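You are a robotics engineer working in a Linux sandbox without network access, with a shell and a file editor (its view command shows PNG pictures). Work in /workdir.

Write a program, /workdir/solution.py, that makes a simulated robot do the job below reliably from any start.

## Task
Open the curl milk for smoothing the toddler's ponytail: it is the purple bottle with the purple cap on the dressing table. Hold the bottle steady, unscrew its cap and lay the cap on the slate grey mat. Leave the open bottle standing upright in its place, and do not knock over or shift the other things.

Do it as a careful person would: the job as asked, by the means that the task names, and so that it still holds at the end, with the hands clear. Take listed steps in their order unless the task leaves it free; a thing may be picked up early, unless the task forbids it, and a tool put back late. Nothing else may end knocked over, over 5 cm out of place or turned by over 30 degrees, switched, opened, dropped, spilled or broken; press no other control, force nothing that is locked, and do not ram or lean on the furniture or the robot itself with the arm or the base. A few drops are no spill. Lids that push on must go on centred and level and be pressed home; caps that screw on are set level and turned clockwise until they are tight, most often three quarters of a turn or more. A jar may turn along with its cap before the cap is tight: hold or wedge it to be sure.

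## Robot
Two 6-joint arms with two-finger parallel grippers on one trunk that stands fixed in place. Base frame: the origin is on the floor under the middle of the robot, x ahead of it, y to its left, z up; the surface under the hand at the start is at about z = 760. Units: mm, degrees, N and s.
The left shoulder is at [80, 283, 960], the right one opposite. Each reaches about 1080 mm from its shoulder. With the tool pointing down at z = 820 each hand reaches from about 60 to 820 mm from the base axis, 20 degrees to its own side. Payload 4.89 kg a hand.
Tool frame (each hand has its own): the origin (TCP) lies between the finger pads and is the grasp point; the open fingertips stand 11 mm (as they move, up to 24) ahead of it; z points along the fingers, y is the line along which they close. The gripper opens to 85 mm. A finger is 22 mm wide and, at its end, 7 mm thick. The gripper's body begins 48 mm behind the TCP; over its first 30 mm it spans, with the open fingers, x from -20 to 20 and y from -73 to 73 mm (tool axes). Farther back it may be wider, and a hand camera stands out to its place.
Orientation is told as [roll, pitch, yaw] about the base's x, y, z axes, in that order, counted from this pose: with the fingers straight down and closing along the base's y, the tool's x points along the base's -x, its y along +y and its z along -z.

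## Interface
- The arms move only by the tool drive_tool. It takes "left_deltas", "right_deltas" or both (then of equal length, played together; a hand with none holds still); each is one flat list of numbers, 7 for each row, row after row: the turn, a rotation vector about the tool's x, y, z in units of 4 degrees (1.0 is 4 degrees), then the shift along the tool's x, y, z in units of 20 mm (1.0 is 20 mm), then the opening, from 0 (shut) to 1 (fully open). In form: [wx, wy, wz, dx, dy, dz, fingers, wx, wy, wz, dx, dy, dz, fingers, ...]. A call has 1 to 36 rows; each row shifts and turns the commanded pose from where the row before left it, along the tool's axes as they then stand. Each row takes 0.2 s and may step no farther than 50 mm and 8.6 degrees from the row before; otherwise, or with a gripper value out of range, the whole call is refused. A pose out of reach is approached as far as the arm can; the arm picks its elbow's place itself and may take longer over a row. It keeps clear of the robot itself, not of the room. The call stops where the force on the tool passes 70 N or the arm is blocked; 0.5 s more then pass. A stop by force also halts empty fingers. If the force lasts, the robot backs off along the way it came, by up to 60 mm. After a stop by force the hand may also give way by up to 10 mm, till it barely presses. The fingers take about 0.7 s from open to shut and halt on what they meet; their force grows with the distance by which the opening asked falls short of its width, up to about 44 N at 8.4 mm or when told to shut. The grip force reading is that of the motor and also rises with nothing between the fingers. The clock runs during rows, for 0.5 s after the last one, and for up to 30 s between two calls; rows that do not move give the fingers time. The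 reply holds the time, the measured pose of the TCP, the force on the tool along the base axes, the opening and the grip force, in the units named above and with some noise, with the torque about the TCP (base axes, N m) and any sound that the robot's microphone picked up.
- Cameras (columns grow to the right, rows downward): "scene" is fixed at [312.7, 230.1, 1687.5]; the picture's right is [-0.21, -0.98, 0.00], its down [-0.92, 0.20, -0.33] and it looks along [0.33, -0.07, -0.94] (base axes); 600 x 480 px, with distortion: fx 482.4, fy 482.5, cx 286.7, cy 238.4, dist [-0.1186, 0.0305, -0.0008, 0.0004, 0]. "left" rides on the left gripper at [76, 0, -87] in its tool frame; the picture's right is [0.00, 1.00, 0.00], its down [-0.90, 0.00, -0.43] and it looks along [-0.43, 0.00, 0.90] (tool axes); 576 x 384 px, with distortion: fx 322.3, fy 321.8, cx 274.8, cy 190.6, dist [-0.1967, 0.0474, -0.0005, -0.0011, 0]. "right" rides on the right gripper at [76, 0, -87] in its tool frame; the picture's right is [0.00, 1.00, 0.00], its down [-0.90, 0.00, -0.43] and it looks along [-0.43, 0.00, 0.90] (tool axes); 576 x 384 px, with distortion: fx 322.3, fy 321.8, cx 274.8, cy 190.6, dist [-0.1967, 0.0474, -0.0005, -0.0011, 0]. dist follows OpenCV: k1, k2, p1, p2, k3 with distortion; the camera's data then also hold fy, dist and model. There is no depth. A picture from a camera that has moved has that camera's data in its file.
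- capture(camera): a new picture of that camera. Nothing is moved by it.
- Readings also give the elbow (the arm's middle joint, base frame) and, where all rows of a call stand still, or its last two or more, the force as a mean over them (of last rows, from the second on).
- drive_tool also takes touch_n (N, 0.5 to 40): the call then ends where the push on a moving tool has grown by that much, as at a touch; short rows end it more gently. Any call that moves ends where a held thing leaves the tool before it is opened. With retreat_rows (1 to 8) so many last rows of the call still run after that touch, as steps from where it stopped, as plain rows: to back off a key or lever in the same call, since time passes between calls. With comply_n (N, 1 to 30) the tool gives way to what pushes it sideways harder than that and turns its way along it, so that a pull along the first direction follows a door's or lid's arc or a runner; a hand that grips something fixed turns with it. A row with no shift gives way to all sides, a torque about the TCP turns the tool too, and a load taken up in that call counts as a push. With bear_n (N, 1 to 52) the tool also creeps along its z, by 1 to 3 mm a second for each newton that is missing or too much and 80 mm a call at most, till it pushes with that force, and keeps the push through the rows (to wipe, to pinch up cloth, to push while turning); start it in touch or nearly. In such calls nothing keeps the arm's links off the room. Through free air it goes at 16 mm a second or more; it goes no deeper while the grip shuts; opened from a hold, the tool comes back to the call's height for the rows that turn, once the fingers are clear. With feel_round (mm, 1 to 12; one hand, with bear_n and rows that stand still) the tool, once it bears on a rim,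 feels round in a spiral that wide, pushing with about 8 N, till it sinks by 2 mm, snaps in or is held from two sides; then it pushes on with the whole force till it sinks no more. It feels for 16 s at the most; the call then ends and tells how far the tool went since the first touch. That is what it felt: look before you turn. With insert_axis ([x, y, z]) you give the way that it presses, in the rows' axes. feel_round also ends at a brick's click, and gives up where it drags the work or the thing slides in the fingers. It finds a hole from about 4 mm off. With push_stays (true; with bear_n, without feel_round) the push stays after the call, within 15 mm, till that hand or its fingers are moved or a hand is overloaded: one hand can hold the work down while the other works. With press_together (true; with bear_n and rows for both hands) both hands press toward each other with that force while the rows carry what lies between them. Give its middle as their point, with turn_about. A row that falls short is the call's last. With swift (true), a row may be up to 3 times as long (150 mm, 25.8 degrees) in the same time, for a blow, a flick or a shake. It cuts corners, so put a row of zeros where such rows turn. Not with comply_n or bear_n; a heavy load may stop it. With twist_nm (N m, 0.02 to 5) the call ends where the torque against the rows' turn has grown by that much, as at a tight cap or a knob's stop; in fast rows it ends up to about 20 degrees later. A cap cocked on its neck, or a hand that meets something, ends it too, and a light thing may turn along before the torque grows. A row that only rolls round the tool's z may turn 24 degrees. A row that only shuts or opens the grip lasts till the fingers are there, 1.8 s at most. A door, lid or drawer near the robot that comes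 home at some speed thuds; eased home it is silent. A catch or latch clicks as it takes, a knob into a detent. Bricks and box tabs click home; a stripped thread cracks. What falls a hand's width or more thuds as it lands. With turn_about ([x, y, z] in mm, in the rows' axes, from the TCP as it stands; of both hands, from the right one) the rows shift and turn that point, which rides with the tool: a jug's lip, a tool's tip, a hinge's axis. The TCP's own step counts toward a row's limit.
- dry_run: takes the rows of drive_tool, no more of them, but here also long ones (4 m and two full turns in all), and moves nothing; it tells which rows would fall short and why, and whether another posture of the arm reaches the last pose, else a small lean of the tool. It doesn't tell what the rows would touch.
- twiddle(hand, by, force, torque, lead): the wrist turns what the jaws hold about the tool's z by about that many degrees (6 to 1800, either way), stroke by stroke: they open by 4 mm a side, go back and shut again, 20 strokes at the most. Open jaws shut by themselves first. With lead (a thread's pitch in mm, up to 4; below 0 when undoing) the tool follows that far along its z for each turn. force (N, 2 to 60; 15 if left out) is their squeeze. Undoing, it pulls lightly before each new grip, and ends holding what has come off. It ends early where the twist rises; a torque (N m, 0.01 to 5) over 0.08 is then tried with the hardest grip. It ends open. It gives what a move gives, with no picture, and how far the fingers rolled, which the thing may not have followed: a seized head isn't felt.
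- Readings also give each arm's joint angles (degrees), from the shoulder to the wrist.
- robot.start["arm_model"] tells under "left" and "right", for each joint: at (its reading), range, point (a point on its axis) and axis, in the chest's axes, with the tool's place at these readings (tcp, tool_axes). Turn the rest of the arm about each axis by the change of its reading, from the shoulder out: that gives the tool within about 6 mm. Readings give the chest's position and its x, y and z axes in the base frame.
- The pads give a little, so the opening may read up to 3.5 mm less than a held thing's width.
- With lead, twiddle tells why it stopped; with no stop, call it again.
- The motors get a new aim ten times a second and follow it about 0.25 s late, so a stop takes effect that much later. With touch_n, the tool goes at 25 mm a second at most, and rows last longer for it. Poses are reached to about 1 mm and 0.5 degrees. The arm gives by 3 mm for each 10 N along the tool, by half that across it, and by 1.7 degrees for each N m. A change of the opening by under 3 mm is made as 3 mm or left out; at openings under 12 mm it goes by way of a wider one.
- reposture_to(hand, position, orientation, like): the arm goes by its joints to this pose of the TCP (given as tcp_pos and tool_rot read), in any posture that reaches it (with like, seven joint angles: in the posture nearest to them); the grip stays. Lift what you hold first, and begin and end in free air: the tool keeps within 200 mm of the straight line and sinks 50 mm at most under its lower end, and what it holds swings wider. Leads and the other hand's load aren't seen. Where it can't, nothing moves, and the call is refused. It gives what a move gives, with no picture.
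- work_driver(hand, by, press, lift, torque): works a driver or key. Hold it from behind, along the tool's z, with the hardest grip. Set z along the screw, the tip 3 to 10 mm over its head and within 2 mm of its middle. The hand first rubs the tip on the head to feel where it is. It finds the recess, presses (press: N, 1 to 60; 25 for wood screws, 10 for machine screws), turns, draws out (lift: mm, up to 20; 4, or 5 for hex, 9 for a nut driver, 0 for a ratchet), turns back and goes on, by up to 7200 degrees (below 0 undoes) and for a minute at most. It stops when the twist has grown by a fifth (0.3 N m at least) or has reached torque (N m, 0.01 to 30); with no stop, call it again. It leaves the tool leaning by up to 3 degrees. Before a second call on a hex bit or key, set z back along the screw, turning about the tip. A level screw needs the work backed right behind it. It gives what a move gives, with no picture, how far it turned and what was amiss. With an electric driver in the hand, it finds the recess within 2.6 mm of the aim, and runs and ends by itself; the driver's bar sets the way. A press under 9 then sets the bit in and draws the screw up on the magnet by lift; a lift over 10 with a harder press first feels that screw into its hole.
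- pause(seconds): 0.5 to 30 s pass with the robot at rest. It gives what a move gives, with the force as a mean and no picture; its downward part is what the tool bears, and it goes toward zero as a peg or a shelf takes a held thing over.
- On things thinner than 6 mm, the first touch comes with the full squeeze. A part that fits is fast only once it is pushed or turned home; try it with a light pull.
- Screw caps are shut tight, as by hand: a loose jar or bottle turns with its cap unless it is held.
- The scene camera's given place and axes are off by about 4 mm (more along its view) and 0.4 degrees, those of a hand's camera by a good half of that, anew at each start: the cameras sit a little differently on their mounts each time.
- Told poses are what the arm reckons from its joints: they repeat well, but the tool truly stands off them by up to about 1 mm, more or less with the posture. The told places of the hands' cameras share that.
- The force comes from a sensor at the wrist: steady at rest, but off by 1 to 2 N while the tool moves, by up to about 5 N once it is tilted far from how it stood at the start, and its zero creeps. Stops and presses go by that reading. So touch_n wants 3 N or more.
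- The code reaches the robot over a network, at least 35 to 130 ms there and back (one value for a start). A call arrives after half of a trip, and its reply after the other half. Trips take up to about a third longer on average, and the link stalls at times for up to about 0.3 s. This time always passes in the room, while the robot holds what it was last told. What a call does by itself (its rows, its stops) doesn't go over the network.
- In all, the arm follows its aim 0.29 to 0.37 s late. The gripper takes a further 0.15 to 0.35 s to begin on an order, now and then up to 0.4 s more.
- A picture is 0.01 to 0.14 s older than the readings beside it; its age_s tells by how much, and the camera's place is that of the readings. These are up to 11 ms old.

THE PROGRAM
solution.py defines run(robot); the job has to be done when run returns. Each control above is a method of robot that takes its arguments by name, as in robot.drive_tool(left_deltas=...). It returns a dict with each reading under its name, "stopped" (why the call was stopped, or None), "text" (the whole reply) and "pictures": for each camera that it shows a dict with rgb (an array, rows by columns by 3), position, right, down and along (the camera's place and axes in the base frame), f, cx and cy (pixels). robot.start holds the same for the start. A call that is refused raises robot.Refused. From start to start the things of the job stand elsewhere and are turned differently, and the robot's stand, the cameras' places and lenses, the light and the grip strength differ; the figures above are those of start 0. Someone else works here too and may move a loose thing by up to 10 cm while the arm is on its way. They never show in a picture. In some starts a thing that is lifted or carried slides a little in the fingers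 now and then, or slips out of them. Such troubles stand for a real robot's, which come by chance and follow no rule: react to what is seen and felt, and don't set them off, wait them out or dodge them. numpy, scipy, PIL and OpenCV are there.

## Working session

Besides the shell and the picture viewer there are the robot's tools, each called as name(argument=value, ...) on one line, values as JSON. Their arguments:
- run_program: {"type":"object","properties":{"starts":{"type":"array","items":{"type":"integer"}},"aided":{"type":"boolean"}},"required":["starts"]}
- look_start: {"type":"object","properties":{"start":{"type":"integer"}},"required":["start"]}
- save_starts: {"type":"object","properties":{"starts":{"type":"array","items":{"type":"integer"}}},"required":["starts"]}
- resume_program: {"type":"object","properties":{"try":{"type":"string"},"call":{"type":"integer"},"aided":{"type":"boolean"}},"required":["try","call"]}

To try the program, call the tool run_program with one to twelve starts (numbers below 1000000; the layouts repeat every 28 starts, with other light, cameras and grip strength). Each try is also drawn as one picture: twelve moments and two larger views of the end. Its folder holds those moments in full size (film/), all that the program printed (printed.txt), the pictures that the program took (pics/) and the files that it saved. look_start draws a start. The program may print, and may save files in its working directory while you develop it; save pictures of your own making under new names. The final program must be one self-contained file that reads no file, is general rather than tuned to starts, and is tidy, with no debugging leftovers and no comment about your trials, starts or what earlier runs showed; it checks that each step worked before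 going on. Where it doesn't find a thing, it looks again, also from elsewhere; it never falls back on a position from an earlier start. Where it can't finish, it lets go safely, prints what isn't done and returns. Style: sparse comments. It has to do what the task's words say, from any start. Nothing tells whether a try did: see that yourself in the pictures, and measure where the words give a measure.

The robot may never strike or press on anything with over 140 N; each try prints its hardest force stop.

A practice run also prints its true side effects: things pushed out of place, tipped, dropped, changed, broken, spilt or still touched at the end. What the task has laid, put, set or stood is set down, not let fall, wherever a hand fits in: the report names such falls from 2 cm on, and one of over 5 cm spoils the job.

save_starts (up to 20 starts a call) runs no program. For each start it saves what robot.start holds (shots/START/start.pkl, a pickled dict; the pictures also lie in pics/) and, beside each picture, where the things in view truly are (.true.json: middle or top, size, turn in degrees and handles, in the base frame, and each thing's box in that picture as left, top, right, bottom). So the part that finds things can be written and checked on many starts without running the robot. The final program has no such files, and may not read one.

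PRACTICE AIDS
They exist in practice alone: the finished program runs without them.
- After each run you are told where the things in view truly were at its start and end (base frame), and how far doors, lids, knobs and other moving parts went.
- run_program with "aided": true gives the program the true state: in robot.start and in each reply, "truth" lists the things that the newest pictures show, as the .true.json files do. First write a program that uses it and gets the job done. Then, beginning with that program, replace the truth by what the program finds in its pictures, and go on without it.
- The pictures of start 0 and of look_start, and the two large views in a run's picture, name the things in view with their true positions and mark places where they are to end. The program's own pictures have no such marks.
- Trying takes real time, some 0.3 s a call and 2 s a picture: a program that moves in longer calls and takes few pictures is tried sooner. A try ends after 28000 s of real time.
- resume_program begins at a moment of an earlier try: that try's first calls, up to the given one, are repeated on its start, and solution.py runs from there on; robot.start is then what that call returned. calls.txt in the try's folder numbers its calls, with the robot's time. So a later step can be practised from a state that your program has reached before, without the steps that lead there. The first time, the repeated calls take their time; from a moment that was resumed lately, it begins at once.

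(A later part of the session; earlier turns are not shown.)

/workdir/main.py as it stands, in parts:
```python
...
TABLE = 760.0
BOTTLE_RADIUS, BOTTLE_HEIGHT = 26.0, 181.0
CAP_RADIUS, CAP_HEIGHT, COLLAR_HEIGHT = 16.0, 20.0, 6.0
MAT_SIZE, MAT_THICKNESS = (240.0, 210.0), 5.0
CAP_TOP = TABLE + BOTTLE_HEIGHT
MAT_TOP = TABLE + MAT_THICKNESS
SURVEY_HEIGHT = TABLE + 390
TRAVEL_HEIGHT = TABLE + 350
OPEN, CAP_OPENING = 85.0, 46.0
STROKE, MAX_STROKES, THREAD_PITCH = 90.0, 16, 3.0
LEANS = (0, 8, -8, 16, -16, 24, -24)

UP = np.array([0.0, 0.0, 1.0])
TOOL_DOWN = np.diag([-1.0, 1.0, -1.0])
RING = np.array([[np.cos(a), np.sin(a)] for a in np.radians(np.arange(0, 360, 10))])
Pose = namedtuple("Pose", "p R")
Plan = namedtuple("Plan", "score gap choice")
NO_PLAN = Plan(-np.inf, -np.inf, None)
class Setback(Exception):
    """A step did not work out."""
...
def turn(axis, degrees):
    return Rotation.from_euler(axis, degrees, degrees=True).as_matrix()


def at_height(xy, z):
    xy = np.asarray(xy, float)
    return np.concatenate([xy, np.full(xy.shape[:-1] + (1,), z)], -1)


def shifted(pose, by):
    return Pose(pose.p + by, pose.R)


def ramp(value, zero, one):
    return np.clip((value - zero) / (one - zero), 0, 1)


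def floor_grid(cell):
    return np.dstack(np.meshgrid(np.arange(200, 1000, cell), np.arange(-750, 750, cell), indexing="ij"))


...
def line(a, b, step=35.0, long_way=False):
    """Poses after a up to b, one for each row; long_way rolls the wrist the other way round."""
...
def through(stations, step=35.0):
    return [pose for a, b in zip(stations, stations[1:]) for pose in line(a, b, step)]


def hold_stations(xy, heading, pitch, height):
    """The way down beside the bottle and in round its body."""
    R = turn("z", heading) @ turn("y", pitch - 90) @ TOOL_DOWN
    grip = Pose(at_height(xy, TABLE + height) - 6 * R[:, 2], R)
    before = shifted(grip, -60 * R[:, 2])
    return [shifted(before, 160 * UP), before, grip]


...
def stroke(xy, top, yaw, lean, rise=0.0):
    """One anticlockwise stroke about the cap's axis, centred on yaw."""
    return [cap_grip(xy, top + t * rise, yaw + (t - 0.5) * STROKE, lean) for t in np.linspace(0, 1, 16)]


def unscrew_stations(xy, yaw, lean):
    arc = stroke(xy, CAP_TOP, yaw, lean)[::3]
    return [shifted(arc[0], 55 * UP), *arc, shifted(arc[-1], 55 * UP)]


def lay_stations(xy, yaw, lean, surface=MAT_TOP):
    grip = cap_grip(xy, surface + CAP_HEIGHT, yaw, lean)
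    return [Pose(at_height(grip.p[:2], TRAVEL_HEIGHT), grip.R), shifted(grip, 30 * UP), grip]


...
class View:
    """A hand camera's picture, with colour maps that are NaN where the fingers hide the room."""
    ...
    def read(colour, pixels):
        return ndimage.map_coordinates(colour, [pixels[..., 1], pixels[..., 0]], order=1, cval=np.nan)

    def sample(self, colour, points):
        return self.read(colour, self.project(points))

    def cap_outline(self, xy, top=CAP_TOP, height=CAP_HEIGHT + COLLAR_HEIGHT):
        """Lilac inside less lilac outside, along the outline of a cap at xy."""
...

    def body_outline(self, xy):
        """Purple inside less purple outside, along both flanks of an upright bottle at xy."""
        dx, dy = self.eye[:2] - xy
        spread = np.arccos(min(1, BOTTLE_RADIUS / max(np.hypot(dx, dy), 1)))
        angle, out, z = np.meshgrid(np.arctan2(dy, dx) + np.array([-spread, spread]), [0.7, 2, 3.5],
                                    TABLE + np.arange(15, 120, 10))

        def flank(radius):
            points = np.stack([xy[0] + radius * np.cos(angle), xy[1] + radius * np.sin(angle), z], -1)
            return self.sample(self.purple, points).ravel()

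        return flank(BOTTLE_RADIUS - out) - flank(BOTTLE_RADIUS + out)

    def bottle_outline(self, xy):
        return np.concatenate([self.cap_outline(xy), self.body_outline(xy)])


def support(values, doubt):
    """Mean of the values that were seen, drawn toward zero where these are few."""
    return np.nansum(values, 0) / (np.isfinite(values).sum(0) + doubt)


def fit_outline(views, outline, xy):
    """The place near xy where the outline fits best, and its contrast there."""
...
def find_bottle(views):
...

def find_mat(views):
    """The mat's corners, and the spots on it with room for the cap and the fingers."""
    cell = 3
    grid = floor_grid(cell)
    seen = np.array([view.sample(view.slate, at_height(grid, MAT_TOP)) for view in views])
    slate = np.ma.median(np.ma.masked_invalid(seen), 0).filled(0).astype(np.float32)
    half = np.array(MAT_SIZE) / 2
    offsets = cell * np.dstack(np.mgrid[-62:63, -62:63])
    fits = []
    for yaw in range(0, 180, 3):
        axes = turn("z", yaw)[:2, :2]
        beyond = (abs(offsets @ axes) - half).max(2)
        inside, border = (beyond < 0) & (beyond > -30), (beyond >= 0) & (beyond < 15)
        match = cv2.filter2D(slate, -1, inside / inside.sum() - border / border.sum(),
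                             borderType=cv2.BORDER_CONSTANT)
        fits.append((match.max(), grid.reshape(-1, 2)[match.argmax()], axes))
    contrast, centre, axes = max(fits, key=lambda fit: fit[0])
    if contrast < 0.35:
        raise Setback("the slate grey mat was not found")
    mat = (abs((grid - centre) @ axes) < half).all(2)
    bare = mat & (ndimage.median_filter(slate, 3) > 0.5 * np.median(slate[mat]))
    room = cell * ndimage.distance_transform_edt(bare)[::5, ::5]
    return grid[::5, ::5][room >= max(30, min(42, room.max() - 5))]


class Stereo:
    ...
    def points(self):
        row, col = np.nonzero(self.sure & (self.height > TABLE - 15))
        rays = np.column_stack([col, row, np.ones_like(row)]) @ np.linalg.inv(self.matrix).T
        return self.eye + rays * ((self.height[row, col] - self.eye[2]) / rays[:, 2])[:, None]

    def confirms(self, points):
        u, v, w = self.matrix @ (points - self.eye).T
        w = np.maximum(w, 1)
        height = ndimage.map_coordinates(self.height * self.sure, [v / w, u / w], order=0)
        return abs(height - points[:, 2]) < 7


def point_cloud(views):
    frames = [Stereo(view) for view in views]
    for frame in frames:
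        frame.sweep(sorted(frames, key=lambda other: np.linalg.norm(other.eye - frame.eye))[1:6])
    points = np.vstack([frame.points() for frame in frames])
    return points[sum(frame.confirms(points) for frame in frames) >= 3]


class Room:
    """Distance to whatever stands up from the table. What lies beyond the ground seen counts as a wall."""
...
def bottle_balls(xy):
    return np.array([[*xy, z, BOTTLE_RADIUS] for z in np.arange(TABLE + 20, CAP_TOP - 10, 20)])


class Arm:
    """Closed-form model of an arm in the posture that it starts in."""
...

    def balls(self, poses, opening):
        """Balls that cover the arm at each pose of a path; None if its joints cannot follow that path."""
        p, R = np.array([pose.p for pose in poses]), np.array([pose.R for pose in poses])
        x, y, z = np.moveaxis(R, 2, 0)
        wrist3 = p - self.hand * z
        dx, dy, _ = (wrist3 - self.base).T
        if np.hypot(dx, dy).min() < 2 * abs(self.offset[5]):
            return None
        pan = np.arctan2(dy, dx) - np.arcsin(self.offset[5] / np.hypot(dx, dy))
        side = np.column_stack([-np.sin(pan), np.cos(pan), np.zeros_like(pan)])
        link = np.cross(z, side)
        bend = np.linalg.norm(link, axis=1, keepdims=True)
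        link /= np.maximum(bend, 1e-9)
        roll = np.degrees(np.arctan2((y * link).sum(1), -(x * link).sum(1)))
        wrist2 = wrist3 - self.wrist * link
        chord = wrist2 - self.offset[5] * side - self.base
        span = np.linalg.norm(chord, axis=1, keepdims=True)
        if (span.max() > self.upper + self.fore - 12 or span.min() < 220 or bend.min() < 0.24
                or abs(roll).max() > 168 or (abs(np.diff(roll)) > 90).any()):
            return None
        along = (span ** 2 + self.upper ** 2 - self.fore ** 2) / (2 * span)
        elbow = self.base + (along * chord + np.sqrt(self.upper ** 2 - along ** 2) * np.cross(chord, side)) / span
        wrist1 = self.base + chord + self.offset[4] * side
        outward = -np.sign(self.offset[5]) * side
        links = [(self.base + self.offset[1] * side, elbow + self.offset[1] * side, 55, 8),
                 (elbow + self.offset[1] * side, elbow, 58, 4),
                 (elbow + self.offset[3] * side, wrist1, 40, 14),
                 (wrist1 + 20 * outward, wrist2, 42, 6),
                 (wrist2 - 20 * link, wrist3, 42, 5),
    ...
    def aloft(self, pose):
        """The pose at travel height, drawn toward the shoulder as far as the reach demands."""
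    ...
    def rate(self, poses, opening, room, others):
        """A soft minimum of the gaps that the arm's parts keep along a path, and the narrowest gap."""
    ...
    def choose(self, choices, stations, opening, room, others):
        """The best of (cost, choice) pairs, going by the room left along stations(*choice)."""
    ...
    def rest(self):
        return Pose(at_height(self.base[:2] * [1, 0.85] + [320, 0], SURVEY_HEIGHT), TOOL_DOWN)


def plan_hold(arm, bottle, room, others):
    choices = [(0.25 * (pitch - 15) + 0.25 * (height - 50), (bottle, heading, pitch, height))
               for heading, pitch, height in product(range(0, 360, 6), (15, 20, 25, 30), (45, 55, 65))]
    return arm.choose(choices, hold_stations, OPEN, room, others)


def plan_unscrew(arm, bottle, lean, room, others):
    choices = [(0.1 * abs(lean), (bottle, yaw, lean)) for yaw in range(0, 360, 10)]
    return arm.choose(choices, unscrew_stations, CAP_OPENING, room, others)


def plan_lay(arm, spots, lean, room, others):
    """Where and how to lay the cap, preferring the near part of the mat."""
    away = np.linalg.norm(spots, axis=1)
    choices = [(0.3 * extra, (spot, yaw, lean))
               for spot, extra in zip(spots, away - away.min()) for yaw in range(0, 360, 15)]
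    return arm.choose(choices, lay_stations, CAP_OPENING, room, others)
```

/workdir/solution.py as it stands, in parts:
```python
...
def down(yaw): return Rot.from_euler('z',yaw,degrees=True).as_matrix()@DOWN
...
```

```bash
cd /workdir; python3 - <<'E'
s=open('main.py').read()
s=s.replace('OPEN, CAP_OPENING = 85.0, 46.0','OPEN, BOTTLE_OPENING, CAP_OPENING = 85.0, 78.0, 46.0')
s=s.replace('shifted(before, 160 * UP)','shifted(before, 130 * UP)')
s=s.replace('"""The way down beside the bottle and in round its body."""','"""The way down beside the bottle and in round its body, with the camera under the hand."""')
s=s.replace('''    return [Pose(at_height(grip.p[:2], TRAVEL_HEIGHT), grip.R), shifted(grip, 30 * UP), grip]''',
'''    above = at_height(grip.p[:2], TRAVEL_HEIGHT)
    return [Pose(above, turn("z", yaw) @ TOOL_DOWN), Pose(above, grip.R), shifted(grip, 30 * UP), grip]''')
s=s.replace('''    def confirms(self, points):
        u, v, w = self.matrix @ (points - self.eye).T
        w = np.maximum(w, 1)
        height = ndimage.map_coordinates(self.height * self.sure, [v / w, u / w], order=0)
        return abs(height - points[:, 2]) < 7
''','''    def verdict(self, points):
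        """Which points this view confirms, and which it sees through."""
        u, v, w = self.matrix @ (points - self.eye).T
        w = np.maximum(w, 1)
        height = ndimage.map_coordinates(self.height * self.sure, [v / w, u / w], order=0)
        return np.array([abs(height - points[:, 2]) < 7, (height > TABLE - 15) & (height < points[:, 2] - 25)], int)
''')
s=s.replace('''    return points[sum(frame.confirms(points) for frame in frames) >= 3]''','''    confirmed, seen_through = sum(frame.verdict(points) for frame in frames)
    return points[(confirmed >= 3) & (confirmed > seen_through)]''')
a=s.index('def plan_hold'); b=s.index('def plan_unscrew')
s=s[:a]+'''def plan_hold(arm, bottle, room, others):
    choices = [(0.3 * abs(pitch - 30) + 0.2 * abs(height - 95), (bottle, heading, pitch, height))
               for heading, pitch, height in product(range(0, 360, 5), (25, 30, 33), (85, 95, 105))]
    return arm.choose(choices, hold_stations, BOTTLE_OPENING, room, others)


'''+s[b:]
s+='''

def plan_pick(arm, cap, lean, room, others):
    choices = [(0.1 * abs(lean), (cap, yaw, lean, TABLE + MAT_THICKNESS / 2)) for yaw in range(0, 360, 10)]
    return arm.choose(choices, lay_stations, CAP_OPENING, room, others)


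def joint_score(*plans):
    return -np.logaddexp.reduce([-plan.score / 8 for plan in plans])


# Acting

class Hand:
    """One arm of the robot with its gripper."""

    def __init__(self, body, name):
        self.body, self.name = body, name
        self.arm = Arm(body.state["arm_model"][name], np.array(body.state["chest position"]))
        self.aim = self.pose()
        self.opening = OPEN
        self.way_out = []

    def reading(self, key):
        return np.array(self.body.state[f"{self.name}_{key}"], float)

    def pose(self):
        return Pose(self.reading("tcp_pos"), turn("xyz", self.reading("tool_rot")) @ TOOL_DOWN)

    def balls(self):
        return self.arm.balls([self.aim], self.reading("grip_width"), strict=False)[0]

    def rows(self, poses):
        rows = []
        for pose in poses:
            spin = Rotation.from_matrix(self.aim.R.T @ pose.R).as_rotvec(degrees=True)
            rows += [*spin / 4, *(pose.p - self.aim.p) @ self.aim.R / 20, self.opening / OPEN]
            self.aim = pose
        return [float(value) for value in rows]

    def follow(self, poses):
        self.body.move({self: poses})

    def go(self, pose, step=20.0):
        self.follow(line(self.aim, pose, step) + [pose])

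    def feel(self, pose, step, force):
        """Move toward pose; tells whether something stopped the hand."""
        return self.body.drive({self: line(self.aim, pose, step)}, touch_n=force) is not None

    def grip(self, opening):
        self.opening = opening
        self.follow([self.aim] * 4)

    def holds(self, narrowest, widest):
        return self.opening == 0 and narrowest < self.reading("grip_width") < widest

    def look(self):
        return View(self.body.robot.capture(camera=self.name)["pictures"][self.name], self.reading("grip_width"))


class Body:
    """Both hands, and the moves that have to mind the room and each other."""

    def __init__(self, robot):
        self.robot, self.state = robot, robot.start
        self.hands = [Hand(self, "left"), Hand(self, "right")]
        self.room = None

    def other(self, hand):
        return self.hands[1 - self.hands.index(hand)]

    def drive(self, paths, **guard):
        """Play a path for each hand given; returns why it was stopped, if it was."""
        length = max(map(len, paths.values()))
        paths = {hand: path + path[-1:] * (length - len(path)) for hand, path in paths.items()}
        for first in range(0, length, 36):
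            deltas = {f"{hand.name}_deltas": hand.rows(path[first:first + 36]) for hand, path in paths.items()}
            self.state = self.robot.drive_tool(**deltas, **guard)
            stopped = self.state["stopped"]
            astray = any(apart(hand.pose(), hand.aim) for hand in paths)
            if stopped or astray:
                for hand in paths:
                    hand.aim = hand.pose()
                if stopped:
                    return stopped
                raise Setback("an arm fell short of its aim")
        return None

    def move(self, paths):
        stopped = self.drive(paths)
        if stopped:
            raise Setback(f"a move was stopped ({stopped})")

    def travel(self, hand, goal, step=30.0):
        """Up, across and down to goal, turning on whichever part of the way leaves most room."""
        a, b = hand.arm.aloft(hand.aim), hand.arm.aloft(goal)
        others, width = self.other(hand).balls(), hand.reading("grip_width")
        best = NO_PLAN
        for long_way, shares in product((False, True), ((0, 1), (0.5, 0.5), (0, 0), (1, 1))):
            begin, end = (Pose(a.p + share * (b.p - a.p), R) for share, R in zip(shares, (a.R, b.R)))
            path = through([hand.aim, a, begin], step) + line(begin, end, step, long_way)
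            path += through([end, b, goal, goal], step)
            score, gap = hand.arm.rate(path, width, self.room, others)
            if gap > -5 and score - 0.2 * len(path) > best.score:
                best = Plan(score - 0.2 * len(path), gap, path)
        if not best.choice:
            raise Setback(f"the {hand.name} hand has no clear way")
        hand.follow(best.choice)

    def withdraw(self):
        """Both hands back out the way they came; only a cap that is being carried is kept."""
        for hand in sorted(self.hands, key=lambda hand: -hand.aim.p[2]):
            if hand.way_out:
                hand.grip(min(OPEN, max(hand.opening, hand.reading("grip_width") * 1.5)))
            while hand.way_out:
                hand.go(hand.way_out.pop(0), 12)
            self.travel(hand, hand.arm.rest())

    def survey(self, shift):
        """Pictures from a grid of places over the table, a list for each hand."""
        views = [[], []]
        for row, x in enumerate(np.arange(380, 741, 90) + shift):
            for lane in (2, 1, 0) if row % 2 else (0, 1, 2):
                paths = {}
                for hand, side, out in zip(self.hands, (1, -1), (lane, 2 - lane)):
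                    goal = Pose(at_height([x, side * (100 + 105 * out)], SURVEY_HEIGHT),
                                turn("x", side * 6 * out) @ TOOL_DOWN)
                    paths[hand] = line(hand.aim, goal) + [goal]
                self.move(paths)
                for hand, taken in zip(self.hands, views):
                    taken.append(hand.look())
        self.move({hand: line(hand.aim, hand.arm.rest()) for hand in self.hands})
        return views


class Job:
    """The steps of the task. After a setback, work() takes up from the state that things are in."""

    def __init__(self, robot):
        self.body = Body(robot)
        self.bottle = None
        self.neck = None
        self.carrier = None
        self.lean = 0
        self.cap_laid = False

    def work(self, attempt):
        self.body.room = None
        self.body.withdraw()
        if self.carrier and not self.carrier.holds(*CAP_WIDTHS):
            self.carrier = None
        for hand in self.body.hands:
            if hand is not self.carrier and hand.opening < OPEN:
                hand.grip(OPEN)
        left, right = self.body.survey(-15 * (attempt % 3))
        spots = find_mat(left + right)
        if not self.neck:
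            self.bottle = find_bottle(left + right)
        loose_cap = self.neck and not self.carrier
        target = find_loose_cap(left + right, self.bottle) if loose_cap else self.bottle
        self.body.room = Room(np.vstack([point_cloud(left), point_cloud(right)]),
                              [hand.arm.base for hand in self.body.hands],
                              target, (CAP_RADIUS if loose_cap else BOTTLE_RADIUS) + 16)
        holder = None
        if loose_cap:
            self.pick_up(target, spots)
        elif not self.neck:
            holder, hold, unscrew = self.share_work(spots)
            self.hold_bottle(holder, *hold.choice[1:])
            self.unscrew(self.body.other(holder), *unscrew.choice[1:])
        self.lay_cap(spots)
        if holder:
            self.release_bottle(holder)
        self.body.withdraw()

    def share_work(self, spots):
        """Which hand holds the bottle and how, such that the other can unscrew the cap and lay it down."""
        room, options = self.body.room, []
        for holder in self.body.hands:
            turner = self.body.other(holder)
            hold = plan_hold(holder.arm, self.bottle, room, turner.balls())
            if not hold.choice:
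                continue
            holding = holder.arm.balls(hold_stations(*hold.choice)[-1:], 2 * BOTTLE_RADIUS)[0]
            for lean in LEANS:
                unscrew = plan_unscrew(turner.arm, self.bottle, lean, room, holding)
                lay = plan_lay(turner.arm, spots, lean, room, np.vstack([holding, bottle_balls(self.bottle)]))
                if unscrew.choice and lay.choice:
                    options.append((joint_score(hold, unscrew, lay), holder, hold, unscrew))
        if not options:
            raise Setback("there is no clear way to work on the bottle")
        return max(options, key=lambda option: option[0])[1:]

    def sight_bottle(self, hand, outline, within):
        xy, contrast = fit_outline([hand.look()], outline, self.bottle)
        if contrast < 0.3 or np.linalg.norm(xy - self.bottle) > within:
            raise Setback("the bottle does not stand where it was seen")
        return xy

    def hold_bottle(self, hand, *approach):
        above, before, _ = hold_stations(self.bottle, *approach)
        self.body.travel(hand, above)
        self.sight_bottle(hand, View.bottle_outline, 12)
        for pose in line(above, before, 70):
            hand.go(pose)
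            seen = self.sight_bottle(hand, View.bottle_outline, 12)
        self.bottle = seen
        _, before, grip = hold_stations(self.bottle, *approach)
        hand.way_out = [before]
        for pose in line(before, grip, 35):
            if hand.feel(pose, 5, 5):
                raise Setback("the hand met something on its way to the bottle")
            self.sight_bottle(hand, View.bottle_outline, 8)
        hand.grip(2 * BOTTLE_RADIUS + 6)
        hand.grip(0)
        if not hand.holds(*BOTTLE_WIDTHS):
            raise Setback("the bottle is not in the hand")

    def unscrew(self, hand, yaw, lean):
        self.body.travel(hand, unscrew_stations(self.bottle, yaw, lean)[0])
        hand.grip(CAP_OPENING)
        axis, top = self.sight_bottle(hand, View.cap_outline, 10), CAP_TOP
        hand.go(unscrew_stations(axis, yaw, lean)[0])
        if hand.feel(stroke(axis, top, yaw, lean)[0], 5, 5):
            raise Setback("the hand met something on its way to the cap")
        for _ in range(MAX_STROKES):
            rise = min(THREAD_PITCH * STROKE / 360, CAP_TOP + 1.5 * THREAD_PITCH - top)
            hand.way_out = [shifted(hand.aim, 55 * UP)]
            free = hand.reading("force")
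            hand.grip(0)
            if not hand.holds(*CAP_WIDTHS):
                raise Setback("the cap is not in the hand")
            # The sideways push of the gripped cap tells where its axis really is.
            axis = axis + np.clip(0.25 * (hand.reading("force") - free)[:2], -2, 2)
            hand.follow(stroke(axis, top, yaw, lean, rise))
            top += rise
            seated = hand.aim
            hand.way_out = [shifted(seated, 55 * UP)]
            if not hand.feel(shifted(seated, 14 * UP), 1, 4) and hand.holds(*CAP_WIDTHS):
                hand.go(hand.way_out.pop(), 8)
                if not hand.holds(*CAP_WIDTHS):
                    raise Setback("the fingers slid off the cap")
                self.neck, self.carrier, self.lean = seated, hand, lean
                return
            hand.go(seated, 3)
            hand.grip(CAP_OPENING)
            hand.follow(stroke(axis, top, yaw, lean)[::-1] + stroke(axis, top, yaw, lean)[:1] * 3)
        raise Setback("the cap does not come off")

    def pick_up(self, cap, spots):
        options = []
        for hand, lean in product(self.body.hands, LEANS):
            others = np.vstack([self.body.other(hand).balls(), bottle_balls(self.bottle)])
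            pick = plan_pick(hand.arm, cap, lean, self.body.room, others)
            lay = plan_lay(hand.arm, spots, lean, self.body.room, others)
            if pick.choice and lay.choice:
                options.append((joint_score(pick, lay), hand, lean, pick))
        if not options:
            raise Setback("the loose cap is out of reach")
        _, hand, self.lean, pick = max(options, key=lambda option: option[0])
        _, above, near, grip = lay_stations(*pick.choice)
        hand.grip(CAP_OPENING)
        self.body.travel(hand, above)
        hand.go(near)
        hand.way_out = [near]
        hand.feel(grip, 2, 4)
        hand.grip(0)
        if not hand.holds(*CAP_WIDTHS):
            raise Setback("the loose cap is not in the hand")
        self.carrier = hand
        hand.go(hand.way_out.pop(), 8)

    def set_down(self, grip):
        """Lower the carried cap from just above until it bears, and let go."""
        hand, near = self.carrier, self.carrier.aim
        touched = hand.feel(shifted(grip, -8 * UP), 1.5, 3.5)
        if not touched or not hand.holds(*CAP_WIDTHS):
            raise Setback("the cap could not be set down")
        self.carrier = None
        hand.grip(CAP_OPENING)
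        hand.go(near, 8)

    def lay_cap(self, spots):
        hand = self.carrier
        others = np.vstack([self.body.other(hand).balls(), bottle_balls(self.bottle)])
        lay = plan_lay(hand.arm, spots, self.lean, self.body.room, others)
        if not lay.choice:
            raise Setback("there is no clear way down to the mat")
        spot = lay.choice[0]
        lookout, above, near, grip = lay_stations(*lay.choice)
        self.body.travel(hand, lookout, 20)
        if not hand.look().shows_bare_mat(spot):
            raise Setback("the chosen spot is no longer bare mat")
        hand.go(above)
        hand.go(near, 15)
        self.set_down(grip)
        hand.follow(through([near, above, lookout, lookout], 25))
        xy, contrast = fit_outline([hand.look()], View.loose_cap_outline, spot)
        if contrast < 0.25 or np.linalg.norm(xy - spot) > 15:
            raise Setback("the cap does not lie where it was set down")
        self.cap_laid = True

    def release_bottle(self, hand):
        hand.grip(2 * BOTTLE_RADIUS + 4)
        hand.grip(BOTTLE_OPENING)
        hand.go(hand.way_out.pop(), 8)
        _, contrast = fit_outline([hand.look()], View.body_outline, self.bottle)
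        if contrast < 0.25:
            print("Not done: the open bottle is not seen standing in its place.")

    def give_up(self):
        """Rest a cap that is still in the hand on the bottle again, and clear both hands."""
        if self.carrier and self.carrier.holds(*CAP_WIDTHS):
            self.body.travel(self.carrier, shifted(self.neck, 30 * UP), 20)
            self.set_down(self.neck)
        self.body.withdraw()


def run(robot):
    job = Job(robot)
    for attempt in range(ATTEMPTS):
        try:
            job.work(attempt)
            return
        except (Setback, robot.Refused) as trouble:
            print(f"Setback: {trouble}.")
        if job.cap_laid:
            break
    try:
        job.give_up()
    except (Setback, robot.Refused) as trouble:
        print(f"Not done: the hands are not clear, as {trouble}.")
    if not job.cap_laid:
        print("Not done: the cap is not on the mat." if job.neck else "Not done: the bottle is not open.")
'''
s=s.replace('''    def balls(self, poses, opening):
        """Balls that cover the arm at each pose of a path; None if its joints cannot follow that path."""''','''    def balls(self, poses, opening, strict=True):
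        """Balls that cover the arm at each pose of a path; if strict, None where its joints cannot follow."""''')
s=s.replace('''        if np.hypot(dx, dy).min() < 2 * abs(self.offset[5]):
            return None
        pan = np.arctan2(dy, dx) - np.arcsin(self.offset[5] / np.hypot(dx, dy))''','''        pan = np.arctan2(dy, dx) - np.arcsin(np.clip(self.offset[5] / np.hypot(dx, dy), -1, 1))''')
s=s.replace('''        if (span.max() > self.upper + self.fore - 12 or span.min() < 220 or bend.min() < 0.24
                or abs(roll).max() > 168 or (abs(np.diff(roll)) > 90).any()):
            return None
        along = (span ** 2 + self.upper ** 2 - self.fore ** 2) / (2 * span)''','''        if strict and (span.max() > self.upper + self.fore - 12 or np.hypot(dx, dy).min() < 220
                       or bend.min() < 0.24 or abs(roll).max() > 168 or (abs(np.diff(roll)) > 90).any()):
            return None
        along = np.minimum((span ** 2 + self.upper ** 2 - self.fore ** 2) / (2 * span), self.upper)''')
s=s.replace('''def ramp(''','''def apart(a, b):
    return np.linalg.norm(a.p - b.p) > 8 or Rotation.from_matrix(a.R.T @ b.R).magnitude() > np.radians(6)


def ramp(''',1)
s=s.replace('LEANS = (','ATTEMPTS = 6\nBOTTLE_WIDTHS, CAP_WIDTHS = (42, 58), (15, 39)\nLEANS = (')
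s=s.replace('''    def body_outline(self, xy):''','''    def loose_cap_outline(self, xy):
        return self.cap_outline(xy, TABLE + MAT_THICKNESS / 2 + CAP_HEIGHT, CAP_HEIGHT)

    def body_outline(self, xy):''')
s=s.replace('''self.body_outline(xy)])

''','''self.body_outline(xy)])

    def shows_bare_mat(self, xy):
        disc = xy + np.multiply.outer(np.arange(5, 31, 5), RING)
        return support(self.sample(self.slate, at_height(disc, MAT_TOP)), 0.1).min() > 0.15

''',1)
s=s.replace('''def find_mat(views):
    """The mat's corners, and the spots on it with room for the cap and the fingers."""''','''def find_loose_cap(views, bottle):
    grid = floor_grid(4).reshape(-1, 2)
    grid = grid[np.linalg.norm(grid - bottle, axis=1) > BOTTLE_RADIUS + CAP_RADIUS]
    patch = at_height(grid + 6 * RING[::9, None], TABLE + 13)
    votes = np.array([view.sample(view.lilac, patch).mean(0) for view in views])
    best = np.argmax(support(votes, 3))
    witnesses = [view for view, vote in zip(views, votes[:, best]) if vote > 0.5]
    if len(witnesses) >= 2:
        xy, contrast = fit_outline(witnesses, View.loose_cap_outline, grid[best])
        if contrast > 0.2:
            return xy
    raise Setback("the loose cap was not found")


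def find_mat(views):
    """The spots on the mat with room for the cap and the fingers."""''')
open('main.py','w').write(s)
E
cat > debug.py <<'E'


import sys as _sys, time as _time
np.set_printoptions(suppress=True,precision=1,linewidth=200)
_drive=Body.drive
def _d(self,paths,**g):
    who=[]; f=_sys._getframe(1)
    while f and f.f_code.co_name not in('work','run'): who.append(f.f_code.co_name); f=f.f_back
    try: return _drive(self,paths,**g)
    finally:
        for h,p in paths.items():
            e=Rotation.from_matrix(p[-1].R@h.pose().R.T).as_rotvec(degrees=True)
            if 'survey' in who and not self.state['stopped'] and h.name=='right': continue
            print(' ',self.state['clock'],'.'.join(w for w in who[::-1] if w not in('move','follow')),h.name[0],len(p),h.pose().p,'err',h.pose().p-p[-1].p,e,'F',h.reading('force'),'Tz',self.state[h.name+'_ft_torque'][2],'w',h.reading('grip_width'),h.reading('grip_force'),self.state['stopped'] or '', [l for l in self.state['text'].split('\n') if not l.startswith(('left_','right_','chest','clock','stopped')) and 'joints allow' not in l] or '')
Body.drive=_d
def _wrap(name,fmt):
    f=globals()[name]
    def g(*a,**k):
        r=f(*a,**k); print('*',name,fmt(a,r)); return r
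    globals()[name]=g
_wrap('fit_outline',lambda a,r:(a[1].__name__,len(a[0]),a[2],r[0],round(float(r[1]),2)))
_wrap('find_mat',lambda a,r:(len(r),r.mean(0)))
for _n in ('plan_hold','plan_unscrew','plan_lay','plan_pick'): _wrap(_n,lambda a,r:f'{r.score:.0f} gap {r.gap:.0f} {r.choice}')
_k=[0]
def _save(a,r):
    _k[0]+=1; np.save(f'cloud{_k[0]}.npy',r.astype(np.float16)); return len(r)
_wrap('point_cloud',_save)
E
cat main.py debug.py > solution.py; python3 -c "import solution"
```

```text
(no output)
```

run_program(starts=[7,17])

```text
start 7: the program ran to its end; ended at 201 s after 102 calls; force stops 0; side effects: none; picture: runs/005_start7/film.png
truly, at the start (base frame, mm): purple curl milk bottle middle [745.0, 162.0, 849.0], turned -29.0 degrees; slate grey heat mat top [509.0, 141.0, 765.0], turned -45.0 degrees; hair dryer switch middle [488.0, 43.0, 957.0], slid to -0.0 (shut 0.0, open 24.0); brown bottle cap middle [707.0, -35.0, 953.0], turned -15.0 degrees; dark red hair dryer middle [478.0, 34.0, 932.0], turned 55.0 degrees; black bottle cap middle [702.0, 46.0, 917.0], turned -80.0 degrees; pine green shampoo bottle middle [707.0, -35.0, 861.0], turned -15.0 degrees; spray can button middle [787.0, -52.0, 908.0], slid to -0.0 (shut 0.0, open 3.0); yellow jar lid middle [589.0, -28.0, 791.0], turned -15.0 degrees; spiral dryer stand middle [452.0, -2.0, 839.0], turned -45.0 degrees; grey balm cap middle [745.0, -26.0, 839.0], turned -15.0 degrees; yellow-lidded pomade jar middle [589.0, -28.0, 777.0], turned -15.0 degrees; black bottle cap middle [783.0, 31.0, 889.0], turned 105.0 degrees; dark olive lotion bottle middle [702.0, 46.0, 844.0], turned -80.0 degrees; pink tail comb middle [619.0, -100.0, 762.0], turned 5.0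 degrees; black bottle cap middle [829.0, 13.0, 909.0], turned -115.0 degrees
truly, at the end (base frame, mm): purple curl milk bottle middle [743.0, 160.0, 849.0], turned -29.0 degrees; slate grey heat mat top [509.0, 141.0, 765.0], turned -45.0 degrees; hair dryer switch middle [488.0, 43.0, 957.0], slid to -0.0 (shut 0.0, open 24.0); dark red hair dryer middle [478.0, 34.0, 932.0], turned 55.0 degrees; purple bottle cap middle [453.0, 152.0, 775.0], turned 151.0 degrees
truly, parts that move: hair dryer switch slides from 0 (shut) to 24 (open) mm: -0 at the start, -0 to -0 on the way, -0 at the end; spray can button slides from 0 (shut) to 3 (open) mm: -0 at the start, -0 to -0 on the way, -0 at the end; rose hair slide tongue turns from 0 (shut) to 45 (open) degrees: -0 at the start, -0 to -0 on the way, -0 at the end
crew r 19 [738.5 160.7 950.4] err [-0.2 -1.5 -0.2] [ 0.2 -0.1 -0.1] F [ 0.7  0.2 -0.3] Tz 0.01 w 46.1 0.1  
  145.1 unscrew.grip r 4 [738.5 160.7 950.5] err [-0.2 -1.5 -0.1] [ 0.2 -0.  -0.1] F [0.4 0.  0. ] Tz 0.02 w 31.7 31.4  
  149.1 unscrew r 16 [743.  154.6 950.9] err [-1.2 -0.9 -0.4] [ 0.4 -0.  -0.1] F [0.5 0.  1.6] Tz 0.0 w 31.7 31.6  
  152.7 unscrew.feel r 14 [742.9 154.4 965.2] err [-1.3 -1.1 -0.1] [ 0.4 -0.1 -0. ] F [ 0.2 -0.4  0.9] Tz 0.01 w 31.7 32.0  
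  154.8 unscrew.go r 7 [ 743.   154.6 1006.3] err [-1.2 -0.9 -0. ] [ 0.4 -0.1 -0. ] F [-0.3 -0.3  1.1] Tz 0.0 w 31.7 31.8  
* plan_lay 7 gap 22 (array([455, 150]), 270, -16)
  163.0 lay_cap.travel r 36 [ 454.8  154.5 1111.9] err [-0.2 -1.6  1.9] [ 0.2 -0.5 -0.3] F [ 1.2 -0.1  0.6] Tz 0.01 w 31.7 31.8  
  164.7 lay_cap.go r 4 [ 454.3  155.2 1111.2] err [-0.7 -0.9  1.2] [ 0.5 -0.2 -0.1] F [ 0.5  0.9 -1.2] Tz -0.02 w 31.7 31.7  
  169.6 lay_cap.go r 21 [453.9 154.3 824. ] err [-1.1 -1.8  1.7] [ 0.1 -0.1 -0.2] F [ 1.1  0.  -0.3] Tz -0.02 w 31.7 31.5  
  175.3 lay_cap.set_down.feel r 26 [453.2 154.7 790.7] err [-1.8 -1.4  6.4] [ 0.1 -0.1 -0.2] F [0.6 0.5 0. ] Tz 0.0 w 31.7 31.3 stopped in row 25 (right hand): the force on the tool changed by as much as was asked; the commanded pose now lies on the row's line, as far along as the tool got 
  177.2 lay_cap.set_down.grip r 4 [453.2 154.7 790.7] err [0. 0. 0.] [0. 0. 0.] F [ 0.4  0.4 -0.3] Tz -0.02 w 46.1 0.0  
  178.9 lay_cap.set_down.go r 5 [454.8 156.  821.7] err [-0.2 -0.1 -0.6] [ 0.1 -0.1 -0.2] F [ 1.   0.6 -1.8] Tz -0.06 w 46.4 0.2  
  182.9 lay_cap r 16 [ 456.2  156.4 1109.2] err [ 1.2  0.3 -0.8] [ 0.2 -0.   0.1] F [0.3 0.4 0.4] Tz 0.01 w 46.1 0.1  
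* fit_outline ('loose_cap_outline', 1, array([455, 150]), array([451. , 153.7]), 0.77)
  185.0 release_bottle.grip l 4 [740.1 167.9 869.1] err [-0.1 -1.   0.8] [-0.1 -0.3 -0.1] F [-0.7 -1.2  0.2] Tz 0.2 w 56.3 0.0  
  186.9 release_bottle.grip l 4 [740.1 167.9 869.1] err [-0.1 -1.   0.8] [-0.1 -0.3 -0.1] F [-1.  -1.2  0. ] Tz 0.22 w 78.4 0.1  
  189.5 release_bottle.go l 9 [714.8 211.3 902.1] err [-0.2 -1.1  1.2] [-0.1 -0.3 -0.1] F [-0.4 -1.5  0. ] Tz 0.16 w 78.4 0.1  
* fit_outline ('body_outline', 1, array([742.7, 164.5]), array([741.1, 162.1]), 0.69)
  195.0 withdraw.travel r 23 [ 380.2 -356.2 1150.7] err [0.1 0.9 0.7] [ 0.3 -0.3 -0. ] F [0.8 0.6 0.4] Tz 0.0 w 46.4 0.1  
  200.5 withdraw.travel l 24 [ 381.   355.5 1152.1] err [ 0.9 -1.4  2.1] [-0.2 -0.3  0.2] F [-0.2 -0.6 -0.1] Tz 0.01 w 78.4 0.0

start 17: the program ran to its end; ended at 194 s after 102 calls; force stops 0; side effects: none; picture: runs/005_start17/film.png
truly, at the start (base frame, mm): purple curl milk bottle middle [763.0, -131.0, 849.0], turned -148.0 degrees; slate grey heat mat top [509.0, 142.0, 765.0], turned -45.0 degrees; hair dryer switch middle [488.0, 43.0, 957.0], slid to -0.0 (shut 0.0, open 24.0); dark red hair dryer middle [478.0, 35.0, 932.0], turned 55.0 degrees; black bottle cap middle [702.0, 47.0, 917.0], turned -80.0 degrees; brown bottle cap middle [707.0, -34.0, 953.0], turned -15.0 degrees; purple bottle cap middle [763.0, -131.0, 931.0], turned -148.0 degrees; dark olive lotion bottle middle [702.0, 47.0, 844.0], turned -80.0 degrees; black bottle cap middle [783.0, 31.0, 889.0], turned 105.0 degrees; pink silk peony middle [905.0, -183.0, 937.0], turned -18.0 degrees; black hair slide middle [535.0, 156.0, 767.0], turned 50.0 degrees; rose hair slide middle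 [576.0, 118.0, 767.0], turned 3.0 degrees; silver bangle middle [575.0, 162.0, 767.0], turned -45.0 degrees; pine green shampoo bottle middle [707.0, -34.0, 861.0], turned -15.0 degrees; slate grey heat mat middle [548.0, 171.0, 762.0], turned -45.0 degrees; spiral dryer stand middle [452.0, -2.0, 839.0], turned -45.0 degrees
truly, at the end (base frame, mm): purple curl milk bottle middle [764.0, -130.0, 849.0], turned -148.0 degrees; slate grey heat mat top [509.0, 142.0, 765.0], turned -45.0 degrees; hair dryer switch middle [488.0, 43.0, 957.0], slid to -0.0 (shut 0.0, open 24.0); dark red hair dryer middle [478.0, 35.0, 932.0], turned 55.0 degrees; purple bottle cap middle [451.0, 165.0, 775.0], turned 162.0 degrees
truly, parts that move: hair dryer switch slides from 0 (shut) to 24 (open) mm: -0 at the start, -0 to -0 on the way, -0 at the end; spray can button slides from 0 (shut) to 3 (open) mm: -0 at the start, -0 to -0 on the way, -0 at the end; left little drawer slides from 0 (shut) to 52 (open) mm: 0 at the start, 0 to 0 on the way, 0 at the end
7] err [-1.7  0.1  0.1] [-0.2 -0.  -0.3] F [ 0.1 -0.4  1.1] Tz 0.0 w 46.4 0.0  
  142.6 unscrew.grip l 4 [ 762.2 -124.1  951. ] err [-1.5  0.2  0.4] [-0.2 -0.  -0.3] F [ 0.9 -0.5  1.5] Tz 0.01 w 30.8 42.5  
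  146.5 unscrew l 16 [ 756.6 -130.7  951. ] err [-1.7  0.2 -0.3] [-0.   0.1 -0.1] F [1.6 0.2 1.1] Tz -0.01 w 30.8 42.8  
  149.9 unscrew.feel l 14 [ 757.3 -130.7  965.3] err [-1.   0.2 -0. ] [-0.   0.1 -0. ] F [ 0.8 -0.1  0.6] Tz -0.01 w 30.8 43.4  
  152.0 unscrew.go l 7 [ 757.7 -130.8 1006.5] err [-0.6  0.1  0.2] [-0.   0.1 -0. ] F [ 1.1 -0.2  0.1] Tz 0.0 w 30.8 43.2  
* plan_lay 22 gap 34 (array([455, 165]), 315, -16)
  159.1 lay_cap.travel l 31 [ 449.4  168.8 1111.5] err [-1.3 -0.5  1.5] [-0.1 -0.4 -0.1] F [ 0.  -0.4  0.5] Tz 0.01 w 30.8 43.2  
  160.7 lay_cap.go l 4 [ 449.4  169.  1111.7] err [-1.3 -0.3  1.7] [ 0.1  0.1 -0.1] F [ 0.5 -0.4  1.4] Tz 0.0 w 30.8 42.8  
  165.6 lay_cap.go l 21 [447.8 169.3 823.4] err [-2.9 -0.   1.1] [ 0.1  0.1 -0.1] F [ 0.6 -0.2  1.3] Tz 0.0 w 30.8 43.1  
  171.1 lay_cap.set_down.feel l 26 [447.6 168.9 791.3] err [-3.1 -0.4  7. ] [ 0.1  0.1 -0.1] F [ 0.9 -0.2  1.4] Tz -0.01 w 30.8 43.3 stopped in row 25 (left hand): the force on the tool changed by as much as was asked; the commanded pose now lies on the row's line, as far along as the tool got 
  173.0 lay_cap.set_down.grip l 4 [447.6 168.9 791.3] err [0. 0. 0.] [0. 0. 0.] F [ 0.6 -0.2  1.3] Tz 0.0 w 46.1 0.0  
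  174.7 lay_cap.set_down.go l 5 [450.6 169.4 822.4] err [-0.1  0.1  0.1] [-0.3 -0.3 -0.1] F [0.9 0.  0.7] Tz -0.04 w 46.1 0.0  
  178.5 lay_cap l 16 [ 451.8  169.2 1109. ] err [ 1.1 -0.1 -1. ] [-0.1 -0.1 -0.2] F [ 0.1 -0.1  0.4] Tz 0.0 w 46.1 0.0  
* fit_outline ('loose_cap_outline', 1, array([455, 165]), array([452.3, 166. ]), 0.75)
  180.5 release_bottle.grip r 4 [ 759.  -138.9  858.4] err [0.1 0.1 0.1] [-0.4  0.6  0.1] F [-0.4 -1.4 -1.7] Tz 0.1 w 56.0 0.0  
  182.6 release_bottle.grip r 4 [ 759.  -138.8  858.4] err [0.1 0.2 0.1] [-0.4  0.6  0.1] F [-0.6 -1.3 -1.5] Tz 0.07 w 77.9 0.0  
  185.1 release_bottle.go r 9 [ 733.5 -181.9  890.9] err [-0.2  0.6 -0. ] [-0.4  0.5  0. ] F [ 0.7 -1.1 -1.7] Tz 0.19 w 77.9 0.1  
* fit_outline ('body_outline', 1, array([ 761.4, -134.6]), array([ 765.4, -128.9]), 0.78)
  188.3 withdraw.travel l 12 [ 381.4  356.6 1149.6] err [ 1.4 -0.6 -0.4] [ 0.1 -0.2 -0.2] F [ 0.3 -0.3  0.8] Tz -0.02 w 46.1 0.0  
  194.2 withdraw.travel r 26 [ 377.1 -357.1 1145.3] err [-2.9 -0.3 -4.7] [-0.3  0.7 -0.1] F [-0.3 -0.7  0.6] Tz 0.01 w 77.9 0.1
```

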